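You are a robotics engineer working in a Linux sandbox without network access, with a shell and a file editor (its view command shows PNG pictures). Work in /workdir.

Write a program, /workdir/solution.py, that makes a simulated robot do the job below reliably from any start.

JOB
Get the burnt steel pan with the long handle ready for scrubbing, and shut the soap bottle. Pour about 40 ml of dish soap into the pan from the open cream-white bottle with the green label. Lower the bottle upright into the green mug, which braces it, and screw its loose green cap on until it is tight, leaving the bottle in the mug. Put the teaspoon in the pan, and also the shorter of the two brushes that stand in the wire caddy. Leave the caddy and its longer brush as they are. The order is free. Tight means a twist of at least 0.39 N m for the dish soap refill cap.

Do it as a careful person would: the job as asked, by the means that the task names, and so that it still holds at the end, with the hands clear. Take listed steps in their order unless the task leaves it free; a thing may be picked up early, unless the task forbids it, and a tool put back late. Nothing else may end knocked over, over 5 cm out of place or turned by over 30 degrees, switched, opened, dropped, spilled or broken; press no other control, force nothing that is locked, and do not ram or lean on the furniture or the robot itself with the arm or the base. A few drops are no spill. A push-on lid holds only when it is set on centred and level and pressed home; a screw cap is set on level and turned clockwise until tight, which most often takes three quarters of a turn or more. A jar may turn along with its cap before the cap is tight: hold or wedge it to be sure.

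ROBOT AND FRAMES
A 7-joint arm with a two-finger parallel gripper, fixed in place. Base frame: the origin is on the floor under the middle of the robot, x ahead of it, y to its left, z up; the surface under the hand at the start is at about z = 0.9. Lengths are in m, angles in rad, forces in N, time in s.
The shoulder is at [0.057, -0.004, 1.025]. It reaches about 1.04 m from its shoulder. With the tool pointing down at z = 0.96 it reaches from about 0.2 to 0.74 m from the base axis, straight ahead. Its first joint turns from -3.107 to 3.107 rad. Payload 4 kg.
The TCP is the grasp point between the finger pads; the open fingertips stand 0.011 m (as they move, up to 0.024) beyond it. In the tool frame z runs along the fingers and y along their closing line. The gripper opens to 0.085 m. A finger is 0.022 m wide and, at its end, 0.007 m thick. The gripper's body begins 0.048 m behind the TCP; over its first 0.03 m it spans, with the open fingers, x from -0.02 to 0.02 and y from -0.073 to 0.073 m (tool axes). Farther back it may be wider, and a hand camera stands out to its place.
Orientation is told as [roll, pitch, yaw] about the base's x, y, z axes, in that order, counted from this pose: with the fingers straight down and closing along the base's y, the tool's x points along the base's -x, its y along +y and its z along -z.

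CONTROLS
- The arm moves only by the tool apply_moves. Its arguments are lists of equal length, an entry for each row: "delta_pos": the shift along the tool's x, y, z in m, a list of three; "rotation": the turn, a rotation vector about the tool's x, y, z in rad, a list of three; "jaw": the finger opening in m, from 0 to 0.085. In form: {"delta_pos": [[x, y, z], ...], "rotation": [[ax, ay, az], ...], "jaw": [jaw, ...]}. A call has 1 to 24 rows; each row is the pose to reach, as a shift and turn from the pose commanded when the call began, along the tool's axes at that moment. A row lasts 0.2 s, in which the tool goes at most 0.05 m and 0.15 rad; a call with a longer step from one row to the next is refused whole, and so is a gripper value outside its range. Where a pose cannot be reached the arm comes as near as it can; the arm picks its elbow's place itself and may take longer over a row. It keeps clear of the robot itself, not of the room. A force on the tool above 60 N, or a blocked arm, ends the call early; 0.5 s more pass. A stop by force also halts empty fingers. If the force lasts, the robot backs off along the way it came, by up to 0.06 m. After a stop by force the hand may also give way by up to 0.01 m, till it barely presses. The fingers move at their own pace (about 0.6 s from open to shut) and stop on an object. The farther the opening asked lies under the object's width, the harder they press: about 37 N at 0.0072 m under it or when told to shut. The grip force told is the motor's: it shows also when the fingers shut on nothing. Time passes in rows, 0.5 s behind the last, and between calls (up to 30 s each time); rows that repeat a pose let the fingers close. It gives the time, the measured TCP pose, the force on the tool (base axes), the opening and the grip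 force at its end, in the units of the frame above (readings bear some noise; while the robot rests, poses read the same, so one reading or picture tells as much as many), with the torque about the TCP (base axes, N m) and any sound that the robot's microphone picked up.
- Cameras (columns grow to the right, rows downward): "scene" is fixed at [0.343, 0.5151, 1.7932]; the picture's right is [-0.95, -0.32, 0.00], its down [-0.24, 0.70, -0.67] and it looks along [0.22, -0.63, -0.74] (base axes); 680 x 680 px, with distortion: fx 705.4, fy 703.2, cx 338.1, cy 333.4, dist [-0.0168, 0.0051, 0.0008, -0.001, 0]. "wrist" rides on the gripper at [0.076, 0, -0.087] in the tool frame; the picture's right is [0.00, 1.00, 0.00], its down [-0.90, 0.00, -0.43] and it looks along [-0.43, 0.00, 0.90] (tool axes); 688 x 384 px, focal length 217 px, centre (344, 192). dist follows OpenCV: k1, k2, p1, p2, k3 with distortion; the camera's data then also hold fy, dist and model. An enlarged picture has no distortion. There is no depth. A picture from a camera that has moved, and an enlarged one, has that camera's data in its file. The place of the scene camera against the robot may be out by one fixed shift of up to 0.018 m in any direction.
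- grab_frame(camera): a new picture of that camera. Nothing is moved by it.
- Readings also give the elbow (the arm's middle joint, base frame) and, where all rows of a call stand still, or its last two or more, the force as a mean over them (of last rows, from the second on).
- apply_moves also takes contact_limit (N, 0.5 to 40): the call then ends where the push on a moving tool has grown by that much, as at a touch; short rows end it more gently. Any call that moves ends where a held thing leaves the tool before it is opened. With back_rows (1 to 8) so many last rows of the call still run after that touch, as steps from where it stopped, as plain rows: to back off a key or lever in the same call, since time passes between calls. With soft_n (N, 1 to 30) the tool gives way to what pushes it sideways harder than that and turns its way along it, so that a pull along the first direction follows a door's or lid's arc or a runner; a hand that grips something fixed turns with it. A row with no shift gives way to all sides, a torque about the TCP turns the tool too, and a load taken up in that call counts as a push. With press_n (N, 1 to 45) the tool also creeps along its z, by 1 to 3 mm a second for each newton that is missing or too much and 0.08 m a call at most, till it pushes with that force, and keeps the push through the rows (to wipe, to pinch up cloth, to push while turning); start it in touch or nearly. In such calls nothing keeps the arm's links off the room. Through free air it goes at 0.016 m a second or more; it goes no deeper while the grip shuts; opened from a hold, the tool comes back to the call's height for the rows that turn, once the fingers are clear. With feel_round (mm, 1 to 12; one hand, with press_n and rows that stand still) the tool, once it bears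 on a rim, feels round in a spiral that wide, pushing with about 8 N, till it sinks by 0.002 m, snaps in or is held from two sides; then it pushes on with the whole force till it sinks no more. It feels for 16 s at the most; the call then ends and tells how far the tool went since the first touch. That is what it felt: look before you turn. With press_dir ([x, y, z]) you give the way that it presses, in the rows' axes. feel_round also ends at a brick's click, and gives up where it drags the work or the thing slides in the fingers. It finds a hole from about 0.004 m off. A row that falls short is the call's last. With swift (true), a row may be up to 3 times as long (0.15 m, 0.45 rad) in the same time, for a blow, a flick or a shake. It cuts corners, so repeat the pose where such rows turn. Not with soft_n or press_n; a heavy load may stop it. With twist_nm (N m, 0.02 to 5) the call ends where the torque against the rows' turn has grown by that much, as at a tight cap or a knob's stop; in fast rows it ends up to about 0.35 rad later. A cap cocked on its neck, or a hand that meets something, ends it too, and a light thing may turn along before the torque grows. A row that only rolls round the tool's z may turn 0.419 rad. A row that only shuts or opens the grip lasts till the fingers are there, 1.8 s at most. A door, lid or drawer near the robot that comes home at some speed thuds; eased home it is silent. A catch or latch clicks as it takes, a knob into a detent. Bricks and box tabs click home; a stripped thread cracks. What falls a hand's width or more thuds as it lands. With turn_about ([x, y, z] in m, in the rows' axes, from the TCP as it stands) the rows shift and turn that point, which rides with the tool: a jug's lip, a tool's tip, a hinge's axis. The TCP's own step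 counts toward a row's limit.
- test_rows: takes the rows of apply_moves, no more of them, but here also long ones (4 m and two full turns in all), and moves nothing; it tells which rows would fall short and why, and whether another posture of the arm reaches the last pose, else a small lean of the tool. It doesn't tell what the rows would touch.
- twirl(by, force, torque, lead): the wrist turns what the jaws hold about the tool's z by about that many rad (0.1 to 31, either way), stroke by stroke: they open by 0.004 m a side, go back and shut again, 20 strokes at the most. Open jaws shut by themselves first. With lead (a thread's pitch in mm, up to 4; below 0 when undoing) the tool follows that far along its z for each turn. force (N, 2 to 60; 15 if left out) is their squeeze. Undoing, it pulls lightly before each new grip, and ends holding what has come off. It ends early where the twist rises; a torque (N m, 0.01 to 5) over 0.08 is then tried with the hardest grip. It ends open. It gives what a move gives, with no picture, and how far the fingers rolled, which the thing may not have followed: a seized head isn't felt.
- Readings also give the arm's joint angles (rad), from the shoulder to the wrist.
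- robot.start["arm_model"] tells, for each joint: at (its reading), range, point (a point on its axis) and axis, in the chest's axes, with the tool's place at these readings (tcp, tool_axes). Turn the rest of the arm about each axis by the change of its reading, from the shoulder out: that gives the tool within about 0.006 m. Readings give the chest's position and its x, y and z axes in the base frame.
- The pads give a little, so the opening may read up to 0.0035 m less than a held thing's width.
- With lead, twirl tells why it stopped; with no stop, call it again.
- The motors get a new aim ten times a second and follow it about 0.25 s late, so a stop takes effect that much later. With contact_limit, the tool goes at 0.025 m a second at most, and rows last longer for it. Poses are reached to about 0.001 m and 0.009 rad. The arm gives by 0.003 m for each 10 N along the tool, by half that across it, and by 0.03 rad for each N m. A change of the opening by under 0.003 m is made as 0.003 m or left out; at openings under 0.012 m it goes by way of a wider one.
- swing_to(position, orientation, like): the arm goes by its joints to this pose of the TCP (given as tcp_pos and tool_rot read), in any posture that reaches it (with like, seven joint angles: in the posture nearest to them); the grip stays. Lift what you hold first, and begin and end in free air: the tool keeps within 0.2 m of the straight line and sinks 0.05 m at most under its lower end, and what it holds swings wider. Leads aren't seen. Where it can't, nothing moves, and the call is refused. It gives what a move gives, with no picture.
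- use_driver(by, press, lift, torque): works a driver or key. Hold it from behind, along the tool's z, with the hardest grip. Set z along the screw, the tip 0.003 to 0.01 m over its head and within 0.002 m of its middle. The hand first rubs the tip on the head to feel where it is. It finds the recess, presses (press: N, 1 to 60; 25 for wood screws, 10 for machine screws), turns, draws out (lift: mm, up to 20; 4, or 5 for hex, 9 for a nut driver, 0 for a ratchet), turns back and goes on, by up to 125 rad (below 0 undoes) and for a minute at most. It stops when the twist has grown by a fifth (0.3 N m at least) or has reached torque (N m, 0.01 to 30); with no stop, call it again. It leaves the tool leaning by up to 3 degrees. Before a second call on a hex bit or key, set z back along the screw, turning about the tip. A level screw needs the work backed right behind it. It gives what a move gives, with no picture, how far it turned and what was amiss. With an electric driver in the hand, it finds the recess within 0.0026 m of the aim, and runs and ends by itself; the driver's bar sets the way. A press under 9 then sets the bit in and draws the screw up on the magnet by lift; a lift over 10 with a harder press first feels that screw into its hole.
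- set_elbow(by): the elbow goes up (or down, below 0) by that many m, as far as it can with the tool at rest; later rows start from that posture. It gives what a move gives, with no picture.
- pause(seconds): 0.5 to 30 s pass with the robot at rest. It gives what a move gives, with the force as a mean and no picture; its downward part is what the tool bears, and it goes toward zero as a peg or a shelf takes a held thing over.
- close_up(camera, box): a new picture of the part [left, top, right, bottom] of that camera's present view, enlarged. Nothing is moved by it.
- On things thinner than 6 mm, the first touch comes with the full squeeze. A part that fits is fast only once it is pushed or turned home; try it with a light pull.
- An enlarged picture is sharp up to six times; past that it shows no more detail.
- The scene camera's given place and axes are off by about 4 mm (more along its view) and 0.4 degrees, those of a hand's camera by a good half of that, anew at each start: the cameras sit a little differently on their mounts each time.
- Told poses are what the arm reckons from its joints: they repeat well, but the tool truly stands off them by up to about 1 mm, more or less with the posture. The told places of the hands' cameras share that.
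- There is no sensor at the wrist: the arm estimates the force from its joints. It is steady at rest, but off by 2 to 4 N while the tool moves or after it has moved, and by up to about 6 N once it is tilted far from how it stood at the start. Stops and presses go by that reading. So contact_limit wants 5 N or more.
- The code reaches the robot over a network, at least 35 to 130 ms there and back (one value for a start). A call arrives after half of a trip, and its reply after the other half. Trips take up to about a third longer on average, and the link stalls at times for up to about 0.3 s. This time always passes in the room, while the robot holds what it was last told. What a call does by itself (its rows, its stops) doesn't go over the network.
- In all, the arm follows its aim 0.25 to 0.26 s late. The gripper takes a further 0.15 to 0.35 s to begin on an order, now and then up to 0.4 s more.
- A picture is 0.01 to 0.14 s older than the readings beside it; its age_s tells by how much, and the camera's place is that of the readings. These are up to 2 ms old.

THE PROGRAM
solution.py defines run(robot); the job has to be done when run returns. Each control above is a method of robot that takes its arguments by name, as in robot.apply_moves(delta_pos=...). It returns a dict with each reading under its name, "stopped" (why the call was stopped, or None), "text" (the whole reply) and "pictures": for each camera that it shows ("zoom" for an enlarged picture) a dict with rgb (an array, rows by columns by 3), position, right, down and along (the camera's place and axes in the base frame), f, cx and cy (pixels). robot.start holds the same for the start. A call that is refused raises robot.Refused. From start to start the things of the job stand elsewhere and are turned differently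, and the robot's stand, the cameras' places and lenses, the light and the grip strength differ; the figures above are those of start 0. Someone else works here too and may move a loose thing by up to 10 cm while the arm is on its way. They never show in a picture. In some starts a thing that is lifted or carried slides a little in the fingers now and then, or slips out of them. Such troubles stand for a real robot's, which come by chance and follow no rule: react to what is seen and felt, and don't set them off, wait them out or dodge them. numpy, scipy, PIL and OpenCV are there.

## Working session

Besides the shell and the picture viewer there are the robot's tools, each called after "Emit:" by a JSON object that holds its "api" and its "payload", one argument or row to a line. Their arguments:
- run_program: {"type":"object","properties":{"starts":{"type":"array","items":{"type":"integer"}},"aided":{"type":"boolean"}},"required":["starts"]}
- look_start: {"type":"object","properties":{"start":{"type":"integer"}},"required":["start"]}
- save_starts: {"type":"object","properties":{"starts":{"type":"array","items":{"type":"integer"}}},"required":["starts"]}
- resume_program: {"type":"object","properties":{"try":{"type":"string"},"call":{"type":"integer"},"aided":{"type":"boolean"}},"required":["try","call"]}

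Start 0 reads:
t: 0.0
tcp_pos: [0.3727, -0.2686, 1.2012]
tool_rot: [0.0, 0.0, 0.0]
force: [0.0, 0.0, 0.0]
torque: [0.0, 0.0, 0.0]
gripper_width: 0.0852
finger_force: 0.0
joint angles: [-0.641, 0.257, 0.108, 1.059, -0.028, 1.826, -2.403]
elbow: [0.143, -0.0689, 1.4319]
chest position: [-0.0001, 0.0001, 1.0248]
chest axes: [[1.0, 0.0, 0.0], [0.0, 1.0, 0.0], [0.0, 0.0, 1.0]]
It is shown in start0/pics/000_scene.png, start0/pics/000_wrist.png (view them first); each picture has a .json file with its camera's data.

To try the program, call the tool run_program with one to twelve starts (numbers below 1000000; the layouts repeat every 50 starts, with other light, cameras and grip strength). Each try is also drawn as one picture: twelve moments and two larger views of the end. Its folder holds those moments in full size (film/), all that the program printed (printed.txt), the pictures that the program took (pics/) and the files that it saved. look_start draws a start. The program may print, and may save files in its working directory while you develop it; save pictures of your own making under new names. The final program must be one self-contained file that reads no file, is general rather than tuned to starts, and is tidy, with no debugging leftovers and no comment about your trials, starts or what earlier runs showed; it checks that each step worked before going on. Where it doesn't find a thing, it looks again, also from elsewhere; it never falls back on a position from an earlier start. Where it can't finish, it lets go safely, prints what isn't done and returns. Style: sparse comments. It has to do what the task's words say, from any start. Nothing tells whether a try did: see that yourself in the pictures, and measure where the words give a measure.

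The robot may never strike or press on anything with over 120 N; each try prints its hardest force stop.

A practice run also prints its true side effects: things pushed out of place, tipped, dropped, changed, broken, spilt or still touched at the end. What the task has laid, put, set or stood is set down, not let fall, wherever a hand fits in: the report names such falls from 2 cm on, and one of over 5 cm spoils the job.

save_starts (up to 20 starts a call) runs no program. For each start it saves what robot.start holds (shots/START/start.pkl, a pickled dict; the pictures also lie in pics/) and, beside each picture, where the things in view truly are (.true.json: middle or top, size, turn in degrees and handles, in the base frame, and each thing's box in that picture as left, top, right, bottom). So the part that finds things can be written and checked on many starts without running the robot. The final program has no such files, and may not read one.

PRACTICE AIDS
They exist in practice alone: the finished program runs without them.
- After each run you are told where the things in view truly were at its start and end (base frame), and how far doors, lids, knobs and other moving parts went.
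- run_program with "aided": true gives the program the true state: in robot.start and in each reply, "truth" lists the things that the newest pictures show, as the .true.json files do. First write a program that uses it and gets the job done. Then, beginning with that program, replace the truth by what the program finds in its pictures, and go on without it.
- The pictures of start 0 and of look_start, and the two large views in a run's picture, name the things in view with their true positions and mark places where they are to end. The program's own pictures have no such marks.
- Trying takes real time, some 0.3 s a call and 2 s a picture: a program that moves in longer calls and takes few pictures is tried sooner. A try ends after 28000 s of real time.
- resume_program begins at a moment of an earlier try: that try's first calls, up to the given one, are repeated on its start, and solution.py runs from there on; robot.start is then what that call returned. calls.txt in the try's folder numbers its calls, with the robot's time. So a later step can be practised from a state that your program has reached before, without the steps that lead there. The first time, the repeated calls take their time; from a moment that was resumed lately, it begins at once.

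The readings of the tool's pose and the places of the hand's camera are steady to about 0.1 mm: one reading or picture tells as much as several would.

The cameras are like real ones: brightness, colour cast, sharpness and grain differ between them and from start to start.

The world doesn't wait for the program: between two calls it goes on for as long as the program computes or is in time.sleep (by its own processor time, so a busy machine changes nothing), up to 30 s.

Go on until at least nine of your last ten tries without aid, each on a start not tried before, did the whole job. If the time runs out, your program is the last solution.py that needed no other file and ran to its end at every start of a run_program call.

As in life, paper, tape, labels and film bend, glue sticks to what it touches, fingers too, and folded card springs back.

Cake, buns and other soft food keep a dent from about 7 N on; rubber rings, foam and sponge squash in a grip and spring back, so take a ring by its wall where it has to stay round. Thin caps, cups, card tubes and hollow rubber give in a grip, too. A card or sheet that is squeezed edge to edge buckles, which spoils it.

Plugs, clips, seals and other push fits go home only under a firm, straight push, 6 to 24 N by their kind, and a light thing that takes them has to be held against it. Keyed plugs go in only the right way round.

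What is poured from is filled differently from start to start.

```bash
cd /workdir && ls -laR . | head -50 && cat start0/pics/*.json && nproc && free -g && python3 -c "import cv2,scipy,numpy;print(cv2.__version__,scipy.__version__,numpy.__version__)"; pip list 2>/dev/null
```

```text
.:
total 16
drwxr-xr-x  4 agent agent 4096 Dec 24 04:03 .
drwxr-xr-x 22 root  root  4096 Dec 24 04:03 ..
drwxr-xr-x  2 agent agent 4096 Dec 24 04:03 pics
drwxr-xr-x  3 agent agent 4096 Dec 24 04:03 start0

./pics:
total 8
drwxr-xr-x 2 agent agent 4096 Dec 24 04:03 .
drwxr-xr-x 4 agent agent 4096 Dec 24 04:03 ..

./start0:
total 12
drwxr-xr-x 3 agent agent 4096 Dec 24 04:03 .
drwxr-xr-x 4 agent agent 4096 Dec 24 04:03 ..
drwxr-xr-x 2 agent agent 4096 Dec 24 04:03 pics

./start0/pics:
total 856
drwxr-xr-x 2 agent agent   4096 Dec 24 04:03 .
drwxr-xr-x 3 agent agent   4096 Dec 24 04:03 ..
-rw-r--r-- 1 agent agent    275 Jan  1  1970 000_scene.json
-rw-r--r-- 1 agent agent 544715 Jan  1  1970 000_scene.png
-rw-r--r-- 1 agent agent    194 Jan  1  1970 000_wrist.json
-rw-r--r-- 1 agent agent 311425 Jan  1  1970 000_wrist.png
{"position": [0.343, 0.5151, 1.7932], "right": [-0.9465, -0.3227, 0.0], "down": [-0.2404, 0.705, -0.6673], "along": [0.2153, -0.6316, -0.7448], "f": 705.4, "cx": 338.1, "cy": 333.4, "fy": 703.2, "dist": [-0.0168, 0.0051, 0.0008, -0.001, 0], "model": "radial", "age_s": 0.119}{"position": [0.297, -0.269, 1.2886], "right": [-0.0007, 1.0, 0.0008], "down": [0.9021, 0.0003, 0.4316], "along": [0.4316, 0.0011, -0.9021], "f": 217.2, "cx": 344.0, "cy": 192.0, "age_s": 0.097}2
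               total        used        free      shared  buff/cache   available
Mem:               3           0           3           0           0           3
Swap:              0           0           0
4.12.0 1.16.1 2.3.5
```

View /workdir/start0/pics/000_scene.png

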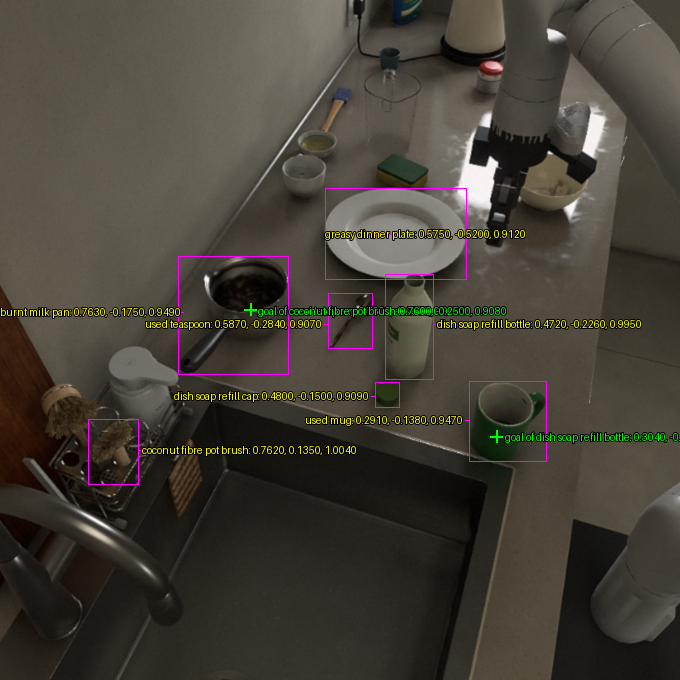

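View /workdir/start0/pics/000_wrist.png

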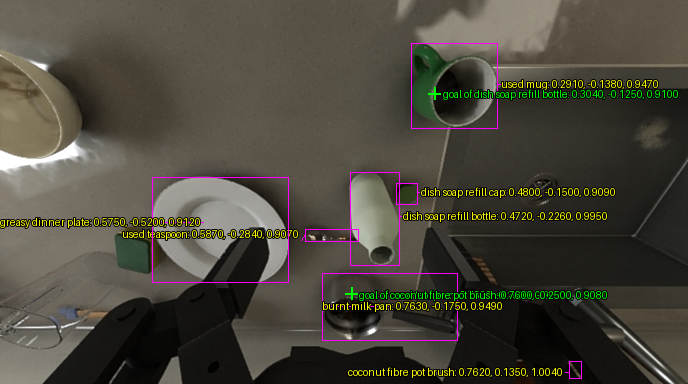

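Emit:
{"api": "save_starts", "payload": {
  "starts": [0,1,2,3,4,5,6,7,8,9,10,11,12,13,14,15,16,17,18,19]
}}

```text
shots/0: start.pkl, pics/000_scene.true.json, pics/000_wrist.true.json
shots/1: start.pkl, pics/000_scene.true.json, pics/000_wrist.true.json
shots/2: start.pkl, pics/000_scene.true.json, pics/000_wrist.true.json
shots/3: start.pkl, pics/000_scene.true.json, pics/000_wrist.true.json
shots/4: start.pkl, pics/000_scene.true.json, pics/000_wrist.true.json
shots/5: start.pkl, pics/000_scene.true.json, pics/000_wrist.true.json
shots/6: start.pkl, pics/000_scene.true.json, pics/000_wrist.true.json
shots/7: start.pkl, pics/000_scene.true.json, pics/000_wrist.true.json
shots/8: start.pkl, pics/000_scene.true.json, pics/000_wrist.true.json
shots/9: start.pkl, pics/000_scene.true.json, pics/000_wrist.true.json
shots/10: start.pkl, pics/000_scene.true.json, pics/000_wrist.true.json
shots/11: start.pkl, pics/000_scene.true.json, pics/000_wrist.true.json
shots/12: start.pkl, pics/000_scene.true.json, pics/000_wrist.true.json
shots/13: start.pkl, pics/000_scene.true.json, pics/000_wrist.true.json
shots/14: start.pkl, pics/000_scene.true.json, pics/000_wrist.true.json
shots/15: start.pkl, pics/000_scene.true.json, pics/000_wrist.true.json
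shots/16: start.pkl, pics/000_scene.true.json, pics/000_wrist.true.json
shots/17: start.pkl, pics/000_scene.true.json, pics/000_wrist.true.json
shots/18: start.pkl, pics/000_scene.true.json, pics/000_wrist.true.json
shots/19: start.pkl, pics/000_scene.true.json, pics/000_wrist.true.json
```

```bash
cd /workdir && ls -R shots/0 pics | head -30; cat shots/0/pics/*.true.json; python3 -c "
import pickle
d=pickle.load(open('shots/0/start.pkl','rb'))
for k,v in d.items():
    if k!='pictures': print(k,':',v)
for c,p in d['pictures'].items():
    print(c,{k:(v if k!='rgb' else v.shape) for k,v in p.items()})
"
```

```text
pics:

shots/0:
pics
start.pkl

shots/0/pics:
000_scene.json
000_scene.png
000_scene.true.json
000_wrist.json
000_wrist.png
000_wrist.true.json
{"time_s": 0.0, "things": [{"name": "dish soap refill bottle", "centre": [0.472, -0.226, 0.995], "size": [0.066, 0.066, 0.19], "yaw": 100.0, "tilt": 0, "foot_top_z": [0.9, 1.09], "box": [385, 274, 433, 379]}, {"name": "burnt milk pan", "centre": [0.763, -0.175, 0.949], "size": [0.288, 0.145, 0.098], "yaw": 90.0, "tilt": 0, "foot_top_z": [0.9, 0.998], "handles": [[0.76, -0.09, 0.976]], "box": [178, 256, 288, 374]}, {"name": "used mug", "centre": [0.291, -0.138, 0.947], "size": [0.116, 0.078, 0.095], "yaw": -135.0, "tilt": 0, "foot_top_z": [0.9, 0.995], "handles": [[0.253, -0.175, 0.955]], "box": [469, 381, 546, 461]}, {"name": "used teaspoon", "centre": [0.587, -0.284, 0.907], "size": [0.14, 0.029, 0.014], "yaw": -101.0, "tilt": 0, "foot_top_z": [0.9, 0.914], "handles": [[0.591, -0.265, 0.907]], "box": [328, 293, 372, 348]}, {"name": "coconut fibre pot brush", "centre": [0.762, 0.135, 1.004], "size": [0.06, 0.063, 0.164], "yaw": 130.0, "tilt": 5, "foot_top_z": [0.919, 1.089], "box": [88, 419, 138, 484]}, {"name": "dish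 soap refill cap", "centre": [0.48, -0.15, 0.909], "size": [0.037, 0.037, 0.018], "yaw": -90.0, "tilt": 0, "foot_top_z": [0.9, 0.917], "box": [375, 382, 399, 407]}, {"name": "greasy dinner plate", "centre": [0.575, -0.52, 0.912], "size": [0.27, 0.266, 0.025], "yaw": -90.0, "tilt": 0, "foot_top_z": [0.9, 0.925], "box": [325, 188, 466, 279]}]}{"time_s": 0.0, "things": [{"name": "dish soap refill bottle", "centre": [0.472, -0.226, 0.995], "size": [0.066, 0.066, 0.19], "yaw": 100.0, "tilt": 0, "foot_top_z": [0.9, 1.09], "box": [350, 172, 399, 265]}, {"name": "burnt milk pan", "centre": [0.763, -0.175, 0.949], "size": [0.288, 0.145, 0.098], "yaw": 90.0, "tilt": 0, "foot_top_z": [0.9, 0.998], "handles": [[0.76, -0.09, 0.976]], "box": [322, 273, 457, 340]}, {"name": "used mug", "centre": [0.291, -0.138, 0.947], "size": [0.116, 0.078, 0.095], "yaw": -135.0, "tilt": 0, "foot_top_z": [0.9, 0.995], "handles": [[0.253, -0.175, 0.955]], "box": [411, 43, 497, 128]}, {"name": "used teaspoon", "centre": [0.587, -0.284, 0.907], "size": [0.14, 0.029, 0.014], "yaw": -101.0, "tilt": 0, "foot_top_z": [0.9, 0.914], "handles": [[0.591, -0.265, 0.907]], "box": [305, 229, 358, 241]}, {"name": "coconut fibre pot brush", "centre": [0.762, 0.135, 1.004], "size": [0.06, 0.063, 0.164], "yaw": 130.0, "tilt": 5, "foot_top_z": [0.919, 1.089], "box": [569, 361, 581, 378]}, {"name": "dish soap refill cap", "centre": [0.48, -0.15, 0.909], "size": [0.037, 0.037, 0.018], "yaw": -90.0, "tilt": 0, "foot_top_z": [0.9, 0.917], "box": [396, 183, 417, 204]}, {"name": "greasy dinner plate", "centre": [0.575, -0.52, 0.912], "size": [0.27, 0.266, 0.025], "yaw": -90.0, "tilt": 0, "foot_top_z": [0.9, 0.925], "box": [152, 177, 288, 282]}]}stopped : None
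text : t: 0.0
tcp_pos: [0.3727, -0.2686, 1.2012]
tool_rot: [0.0, 0.0, 0.0]
force: [0.0, 0.0, 0.0]
torque: [0.0, 0.0, 0.0]
gripper_width: 0.0852
finger_force: 0.0
joint angles: [-0.641, 0.257, 0.108, 1.059, -0.028, 1.826, -2.403]
elbow: [0.143, -0.0689, 1.4319]
chest position: [-0.0001, 0.0001, 1.0248]
chest axes: [[1.0, 0.0, 0.0], [0.0, 1.0, 0.0], [0.0, 0.0, 1.0]]
t : 0.0
tcp_pos : [0.3727, -0.2686, 1.2012]
tool_rot : [0.0, 0.0, 0.0]
force : [0.0, 0.0, 0.0]
torque : [0.0, 0.0, 0.0]
gripper_width : 0.0852
finger_force : 0.0
joint angles : [-0.641, 0.257, 0.108, 1.059, -0.028, 1.826, -2.403]
elbow : [0.143, -0.0689, 1.4319]
chest position : [-0.0001, 0.0001, 1.0248]
chest axes : [[1.0, 0.0, 0.0], [0.0, 1.0, 0.0], [0.0, 0.0, 1.0]]
arm_model : {'at': [-0.64123, 0.25726, 0.10751, 1.05994, -0.0288, 1.82527, -2.40402], 'range': [[-3.05433, 3.05433], [-2.19911, 2.19911], [-3.05433, 3.05433], [0.03491, 2.53073], [-3.05433, 3.05433], [-2.04204, 2.04204], [-3.05433, 3.05433]], 'point': [[0.06, 0.0, -0.1284], [0.0568, -0.0043, 0.0], [0.0959, -0.0414, 0.2035], [0.1431, -0.0688, 0.4067], [0.2966, -0.1998, 0.4591], [0.3725, -0.2687, 0.4858], [0.3728, -0.2685, 0.3184]], 'axis': [[0.0, 0.0, 1.0], [0.5982, 0.8013, 0.0], [-0.2039, 0.1522, -0.9671], [0.6779, 0.7346, -0.0273], [-0.7158, 0.6512, -0.2522], [0.6728, 0.7398, 0.0005], [-0.0007, 0.0, 1.0]], 'slides': [False, False, False, False, False, False, False], 'tcp': [0.3729, -0.2685, 0.1763], 'tool_axes': [[-1.0, 0.0004, -0.0007], [0.0004, 1.0, 0.0], [0.0007, 0.0, -1.0]]}
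scene {'position': array([0.343 , 0.5151, 1.7932]), 'right': array([-0.9465, -0.3227,  0.    ]), 'down': array([-0.2404,  0.705 , -0.6673]), 'along': array([ 0.2153, -0.6316, -0.7448]), 'f': 705.4, 'cx': 338.1, 'cy': 333.4, 'fy': 703.2, 'dist': array([-0.0168,  0.0051,  0.0008, -0.001 ,  0.    ]), 'model': 'radial', 'age_s': 0.119, 'rgb': (680, 680, 3)}
wrist {'position': array([ 0.297 , -0.269 ,  1.2886]), 'right': array([-7.e-04,  1.e+00,  8.e-04]), 'down': array([9.021e-01, 3.000e-04, 4.316e-01]), 'along': array([ 0.4316,  0.0011, -0.9021]), 'f': 217.2, 'cx': 344.0, 'cy': 192.0, 'age_s': 0.097, 'rgb': (384, 688, 3)}
```

Emit:
{"api": "save_starts", "payload": {
  "starts": [20,21,22,23,24,25,26,27,28,29,30,31,32,33,34,35,36,37,38,39]
}}

```text
shots/20: start.pkl, pics/000_scene.true.json, pics/000_wrist.true.json
shots/21: start.pkl, pics/000_scene.true.json, pics/000_wrist.true.json
shots/22: start.pkl, pics/000_scene.true.json, pics/000_wrist.true.json
shots/23: start.pkl, pics/000_scene.true.json, pics/000_wrist.true.json
shots/24: start.pkl, pics/000_scene.true.json, pics/000_wrist.true.json
shots/25: start.pkl, pics/000_scene.true.json, pics/000_wrist.true.json
shots/26: start.pkl, pics/000_scene.true.json, pics/000_wrist.true.json
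shots/27: start.pkl, pics/000_scene.true.json, pics/000_wrist.true.json
shots/28: start.pkl, pics/000_scene.true.json, pics/000_wrist.true.json
shots/29: start.pkl, pics/000_scene.true.json, pics/000_wrist.true.json
shots/30: start.pkl, pics/000_scene.true.json, pics/000_wrist.true.json
shots/31: start.pkl, pics/000_scene.true.json, pics/000_wrist.true.json
shots/32: start.pkl, pics/000_scene.true.json, pics/000_wrist.true.json
shots/33: start.pkl, pics/000_scene.true.json, pics/000_wrist.true.json
shots/34: start.pkl, pics/000_scene.true.json, pics/000_wrist.true.json
shots/35: start.pkl, pics/000_scene.true.json, pics/000_wrist.true.json
shots/36: start.pkl, pics/000_scene.true.json, pics/000_wrist.true.json
shots/37: start.pkl, pics/000_scene.true.json, pics/000_wrist.true.json
shots/38: start.pkl, pics/000_scene.true.json, pics/000_wrist.true.json
shots/39: start.pkl, pics/000_scene.true.json, pics/000_wrist.true.json
```

Emit:
{"api": "save_starts", "payload": {
  "starts": [40,41,42,43,44,45,46,47,48,49]
}}

```text
shots/40: start.pkl, pics/000_scene.true.json, pics/000_wrist.true.json
shots/41: start.pkl, pics/000_scene.true.json, pics/000_wrist.true.json
shots/42: start.pkl, pics/000_scene.true.json, pics/000_wrist.true.json
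shots/43: start.pkl, pics/000_scene.true.json, pics/000_wrist.true.json
shots/44: start.pkl, pics/000_scene.true.json, pics/000_wrist.true.json
shots/45: start.pkl, pics/000_scene.true.json, pics/000_wrist.true.json
shots/46: start.pkl, pics/000_scene.true.json, pics/000_wrist.true.json
shots/47: start.pkl, pics/000_scene.true.json, pics/000_wrist.true.json
shots/48: start.pkl, pics/000_scene.true.json, pics/000_wrist.true.json
shots/49: start.pkl, pics/000_scene.true.json, pics/000_wrist.true.json
```

```bash
cd /workdir && mkdir -p dev view && cat > dev/common.py <<'E'
import pickle, json, numpy as np, cv2
def load(s):
    d=pickle.load(open(f'/workdir/shots/{s}/start.pkl','rb'))
    T={}
    for c in ('wrist','scene'):
        for t in json.load(open(f'/workdir/shots/{s}/pics/000_{c}.true.json'))['things']:
            T[t['name']]=t
    return d,T
def sheet(ims,cols,path):
    h=max(i.shape[0] for i in ims);w=max(i.shape[1] for i in ims)
    rows=(len(ims)+cols-1)//cols
    o=np.zeros((rows*h,cols*w,3),np.uint8)
    for k,i in enumerate(ims):
        o[k//cols*h:k//cols*h+i.shape[0],k%cols*w:k%cols*w+i.shape[1]]=i
    cv2.imwrite(path,o[...,::-1])
E
cat > dev/t1.py <<'E'
from common import *
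names=set()
for s in range(50):
    d,T=load(s)
    names|=set(T)
    def f(n):
        if n not in T: return 'NONE'
        t=T[n];return '%.3f %.3f y%4d'%(t['centre'][0],t['centre'][1],t['yaw'])
    print(s,d['tcp_pos'],'B',f('dish soap refill bottle')[:13],'P',f('burnt milk pan'),'M',f('used mug'),'S',f('used teaspoon'),'Br',f('coconut fibre pot brush'),'C',f('dish soap refill cap')[:13])
print(names)
for k in range(0,50,9):
    ims=[]
    for s in range(k,min(k+9,50)):
        im=load(s)[0]['pictures']['scene']['rgb'].copy()
        cv2.putText(im,str(s),(5,30),0,1,(255,255,0),2);ims.append(im)
    sheet(ims,3,f'/workdir/view/sc{k}.png')
E
cd dev; python3 t1.py
```

```text
0 [0.3727, -0.2686, 1.2012] B 0.472 -0.226  P 0.763 -0.175 y  90 M 0.291 -0.138 y-135 S 0.587 -0.284 y-101 Br 0.762 0.135 y 130 C 0.480 -0.150 
1 [0.3336, 0.174, 1.2634] B 0.551 -0.194  P 0.763 -0.125 y  90 M 0.237 -0.161 y   8 S 0.465 -0.278 y  -2 Br 0.763 0.185 y 130 C NONE
2 [0.3724, -0.055, 1.2271] B 0.584 -0.068  P 0.763 -0.125 y  90 M 0.225 -0.411 y  64 S 0.512 -0.262 y-146 Br 0.763 0.185 y 130 C 0.480 -0.100 
3 [0.3376, -0.1656, 1.2014] B 0.630 -0.063  P 0.842 -0.135 y -80 M 0.263 -0.233 y  74 S 0.479 -0.106 y-175 Br 0.763 0.235 y 130 C 0.480 -0.050 
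4 [0.432, 0.1587, 1.2013] B 0.599 -0.099  P 0.813 -0.154 y  70 M 0.294 -0.175 y  62 S 0.508 -0.217 y  96 Br 0.763 0.185 y 130 C 0.480 -0.100 
5 [0.2255, -0.301, 1.2007] B 0.582 -0.147  P 0.763 -0.075 y  90 M 0.318 -0.076 y -62 S 0.484 -0.169 y -64 Br 0.763 0.235 y 130 C NONE
6 [0.426, 0.1735, 1.2012] B 0.644 -0.299  P 0.763 -0.175 y  90 M 0.227 -0.181 y -24 S 0.502 -0.270 y-124 Br 0.763 0.135 y 130 C 0.480 -0.150 
7 [0.3762, 0.0195, 1.2415] B 0.601 -0.166  P 0.763 -0.125 y  90 M 0.257 -0.116 y -96 S 0.542 -0.286 y-175 Br 0.763 0.185 y 130 C 0.480 -0.100 
8 [0.3763, -0.0006, 1.2009] B 0.626 -0.218  P 0.763 -0.175 y  90 M 0.232 -0.303 y 144 S 0.482 -0.285 y-173 Br 0.762 0.135 y 130 C 0.480 -0.150 
9 [0.2304, -0.2976, 1.2011] B 0.614 -0.227  P 0.807 -0.149 y  60 M 0.330 -0.092 y  20 S 0.467 -0.234 y-107 Br 0.763 0.185 y 130 C 0.480 -0.100 
10 [0.377, -0.0146, 1.2012] B 0.631 -0.102  P 0.763 -0.125 y  90 M 0.248 -0.448 y 151 S 0.456 -0.179 y  31 Br 0.762 0.185 y 130 C 0.480 -0.100 
11 [0.3751, 0.0305, 1.2014] B 0.625 -0.017  P 0.813 -0.075 y  90 M 0.288 -0.035 y 130 S 0.661 -0.159 y-119 Br 0.813 0.235 y 130 C 0.530 -0.050 
12 [0.3503, 0.1368, 1.2536] B 0.645 -0.191  P 0.820 -0.161 y 112 M 0.306 -0.428 y 178 S 0.517 -0.228 y-153 Br 0.813 0.185 y 130 C NONE
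13 [0.3745, 0.0427, 1.2013] B 0.627 -0.081  P 0.763 -0.125 y  90 M 0.247 -0.252 y-161 S 0.514 -0.242 y 144 Br 0.763 0.185 y 130 C 0.480 -0.100 
14 [0.3418, -0.1556, 1.2008] B 0.603 -0.109  P 0.858 -0.156 y  69 M 0.302 -0.364 y-162 S 0.604 -0.203 y -18 Br 0.813 0.185 y 130 C 0.530 -0.100 
15 [0.3765, 0.007, 1.2014] B 0.632 -0.119  P 0.813 -0.125 y  90 M 0.382 -0.156 y -61 S 0.562 -0.221 y  32 Br 0.813 0.185 y 130 C 0.530 -0.100 
16 [0.3644, 0.0935, 1.2015] B 0.511 -0.147  P 0.759 -0.116 y  88 M 0.266 -0.214 y-129 S 0.604 -0.083 y 105 Br 0.763 0.235 y 130 C 0.480 -0.050 
17 [0.2397, -0.2899, 1.2011] B 0.631 -0.135  P 0.809 -0.237 y -83 M 0.378 -0.086 y 166 S 0.548 -0.263 y -22 Br 0.763 0.185 y 130 C 0.480 -0.100 
18 [0.229, -0.2984, 1.2009] B 0.586 -0.160  P 0.763 -0.125 y  90 M 0.274 -0.112 y 162 S 0.503 -0.265 y  24 Br 0.762 0.185 y 130 C 0.480 -0.100 
19 [0.3672, 0.0809, 1.2009] B 0.781 -0.037  P 0.816 -0.251 y -92 M 0.337 -0.251 y-145 S 0.515 -0.180 y-144 Br 0.763 0.235 y 130 C 0.480 -0.050 
20 [0.2767, -0.256, 1.2003] B 0.545 -0.130  P 0.763 -0.075 y  90 M 0.366 -0.097 y -46 S 0.416 -0.249 y   1 Br 0.763 0.235 y 130 C 0.480 -0.050 
21 [0.376, -0.0223, 1.2009] B 0.587 -0.080  P 0.776 -0.163 y 109 M 0.219 -0.243 y-101 S 0.511 -0.196 y-178 Br 0.763 0.185 y 130 C 0.480 -0.100 
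22 [0.3397, -0.1619, 1.2011] B 0.636 -0.030  P 0.821 -0.102 y -83 M 0.278 -0.052 y-155 S 0.562 -0.200 y  45 Br 0.763 0.235 y 130 C 0.480 -0.050 
23 [0.3761, -0.0208, 1.2006] B 0.569 -0.123  P 0.763 -0.175 y  90 M 0.269 -0.226 y-104 S 0.598 -0.298 y-128 Br 0.763 0.135 y 130 C 0.480 -0.150 
24 [0.3747, 0.0329, 1.2011] B 0.576 -0.082  P 0.763 -0.125 y  90 M 0.292 -0.247 y-129 S 0.541 -0.223 y -13 Br 0.763 0.185 y 130 C 0.480 -0.100 
25 [0.2301, -0.2975, 1.2013] B 0.700 -0.112  P 0.856 -0.271 y -88 M 0.271 -0.281 y  87 S 0.554 -0.191 y  -8 Br 0.813 0.185 y 130 C NONE
26 [0.3657, -0.0908, 1.2433] B 0.589 -0.112  P 0.763 -0.125 y  90 M 0.267 -0.308 y-150 S 0.551 -0.248 y-137 Br 0.763 0.185 y 130 C 0.480 -0.100 
27 [0.3315, -0.1779, 1.2008] B 0.585 -0.018  P 0.763 -0.075 y  90 M 0.246 -0.259 y -19 S 0.529 -0.205 y -59 Br 0.763 0.235 y 130 C 0.480 -0.050 
28 [0.3736, 0.0479, 1.201] B 0.629 -0.097  P 0.763 -0.075 y  90 M 0.309 -0.200 y  59 S 0.606 -0.198 y  31 Br 0.763 0.235 y 130 C 0.480 -0.050 
29 [0.3645, 0.28, 1.2009] B 0.616 -0.045  P 0.763 -0.075 y  90 M 0.376 -0.037 y -21 S 0.623 -0.186 y  72 Br 0.763 0.235 y 130 C NONE
30 [0.2467, -0.2853, 1.2011] B 0.578 -0.110  P 0.763 -0.125 y  90 M 0.229 -0.368 y -98 S 0.524 -0.234 y 165 Br 0.763 0.185 y 130 C 0.480 -0.100 
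31 [0.3279, -0.1844, 1.2009] B 0.618 -0.038  P 0.763 -0.075 y  90 M 0.360 -0.362 y -80 S 0.484 -0.175 y  61 Br 0.763 0.235 y 130 C 0.480 -0.050 
32 [0.365, 0.0904, 1.2011] B 0.672 -0.126  P 0.877 -0.239 y -80 M 0.366 -0.360 y  88 S 0.647 -0.264 y  38 Br 0.813 0.135 y 130 C 0.530 -0.150 
33 [0.3764, -0.0001, 1.2012] B 0.514 -0.212  P 0.815 -0.100 y -98 M 0.308 -0.397 y-111 S 0.683 -0.196 y-100 Br 0.763 0.235 y 130 C 0.480 -0.050 
34 [0.4102, 0.207, 1.2011] B 0.561 -0.140  P 0.756 -0.147 y  87 M 0.322 -0.297 y-154 S 0.532 -0.255 y  -2 Br 0.763 0.185 y 130 C 0.480 -0.100 
35 [0.1149, -0.3582, 1.2014] B 0.354 -0.560  P 0.443 -0.705 y-136 M 0.009 -0.439 y -25 S 0.243 -0.629 y  60 Br 0.670 -0.479 y  85 C 0.269 -0.481 
36 [0.3581, 0.1152, 1.2007] B 0.610 -0.062  P 0.813 -0.075 y  90 M 0.367 -0.133 y  48 S 0.572 -0.146 y 173 Br 0.813 0.235 y 130 C 0.530 -0.050 
37 [0.3764, 0.0105, 1.201] B 0.496 -0.130  P 0.757 -0.146 y 170 M 0.237 -0.110 y 111 S 0.484 -0.203 y 175 Br 0.762 0.235 y 130 C 0.480 -0.050 
38 [0.3761, 0.0164, 1.2011] B 0.630 -0.182  P 0.871 -0.147 y  66 M 0.422 -0.325 y -79 S 0.560 -0.290 y -10 Br 0.813 0.185 y 130 C 0.530 -0.100 
39 [0.2782, -0.2531, 1.2012] B 0.643 -0.229  P 0.881 -0.090 y  74 M 0.333 -0.059 y  61 S 0.523 -0.175 y -77 Br 0.812 0.235 y 130 C 0.530 -0.050 
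40 [0.247, -0.2836, 1.2012] B 0.673 -0.224  P 0.813 -0.175 y  90 M 0.357 -0.243 y -93 S 0.495 -0.279 y -25 Br 0.812 0.135 y 130 C 0.530 -0.150 
41 [0.3603, 0.1077, 1.2012] B 0.661 -0.024  P 0.874 -0.236 y -72 M 0.414 -0.368 y -77 S 0.636 -0.169 y  46 Br 0.813 0.235 y 130 C 0.530 -0.050 
42 [0.367, -0.0835, 1.2011] B 0.553 -0.072  P 0.763 -0.075 y  90 M 0.348 -0.043 y 172 S 0.508 -0.206 y-125 Br 0.763 0.235 y 130 C 0.480 -0.050 
43 [0.36, -0.2861, 1.2009] B 0.657 -0.086  P 0.860 -0.295 y -84 M 0.314 -0.200 y 122 S 0.626 -0.256 y  34 Br 0.813 0.185 y 130 C 0.530 -0.100 
44 [0.3877, 0.2469, 1.201] B 0.708 -0.056  P 0.859 -0.111 y -78 M 0.274 -0.137 y 170 S 0.623 -0.150 y  -6 Br 0.813 0.235 y 130 C 0.530 -0.050 
45 [0.3618, -0.1032, 1.201] B 0.607 -0.240  P 0.763 -0.175 y  90 M 0.299 -0.399 y -87 S 0.510 -0.340 y -10 Br 0.763 0.135 y 130 C 0.480 -0.150 
46 [0.2677, -0.2641, 1.2009] B 0.589 -0.211  P 0.805 -0.142 y  96 M 0.280 -0.326 y -74 S 0.617 -0.134 y-179 Br 0.762 0.185 y 130 C 0.480 -0.100 
47 [0.3232, -0.1928, 1.2013] B 0.555 -0.077  P 0.763 -0.075 y  90 M 0.254 -0.298 y 120 S 0.606 -0.224 y-167 Br 0.763 0.235 y 130 C 0.480 -0.050 
48 [0.4292, 0.1661, 1.2008] B 0.567 -0.132  P 0.813 -0.075 y  90 M 0.317 -0.089 y  91 S 0.560 -0.240 y -10 Br 0.813 0.235 y 130 C 0.530 -0.050 
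49 [0.336, -0.1697, 1.201] B 0.559 -0.124  P 0.763 -0.175 y  90 M 0.209 -0.205 y -84 S 0.474 -0.286 y -99 Br 0.763 0.135 y 130 C 0.480 -0.150 
{'dish soap refill bottle', 'tap spout', 'wooden dish brush', 'tap heat hub', 'coconut fibre pot brush', 'used mug', 'pump collar', 'wire hanging clip', 'dish soap refill cap', 'soap pump', 'clip jaw', 'soap dispenser', 'used teaspoon', 'used cereal bowl', 'greasy dinner plate', 'tap lever', 'burnt milk pan'}
```

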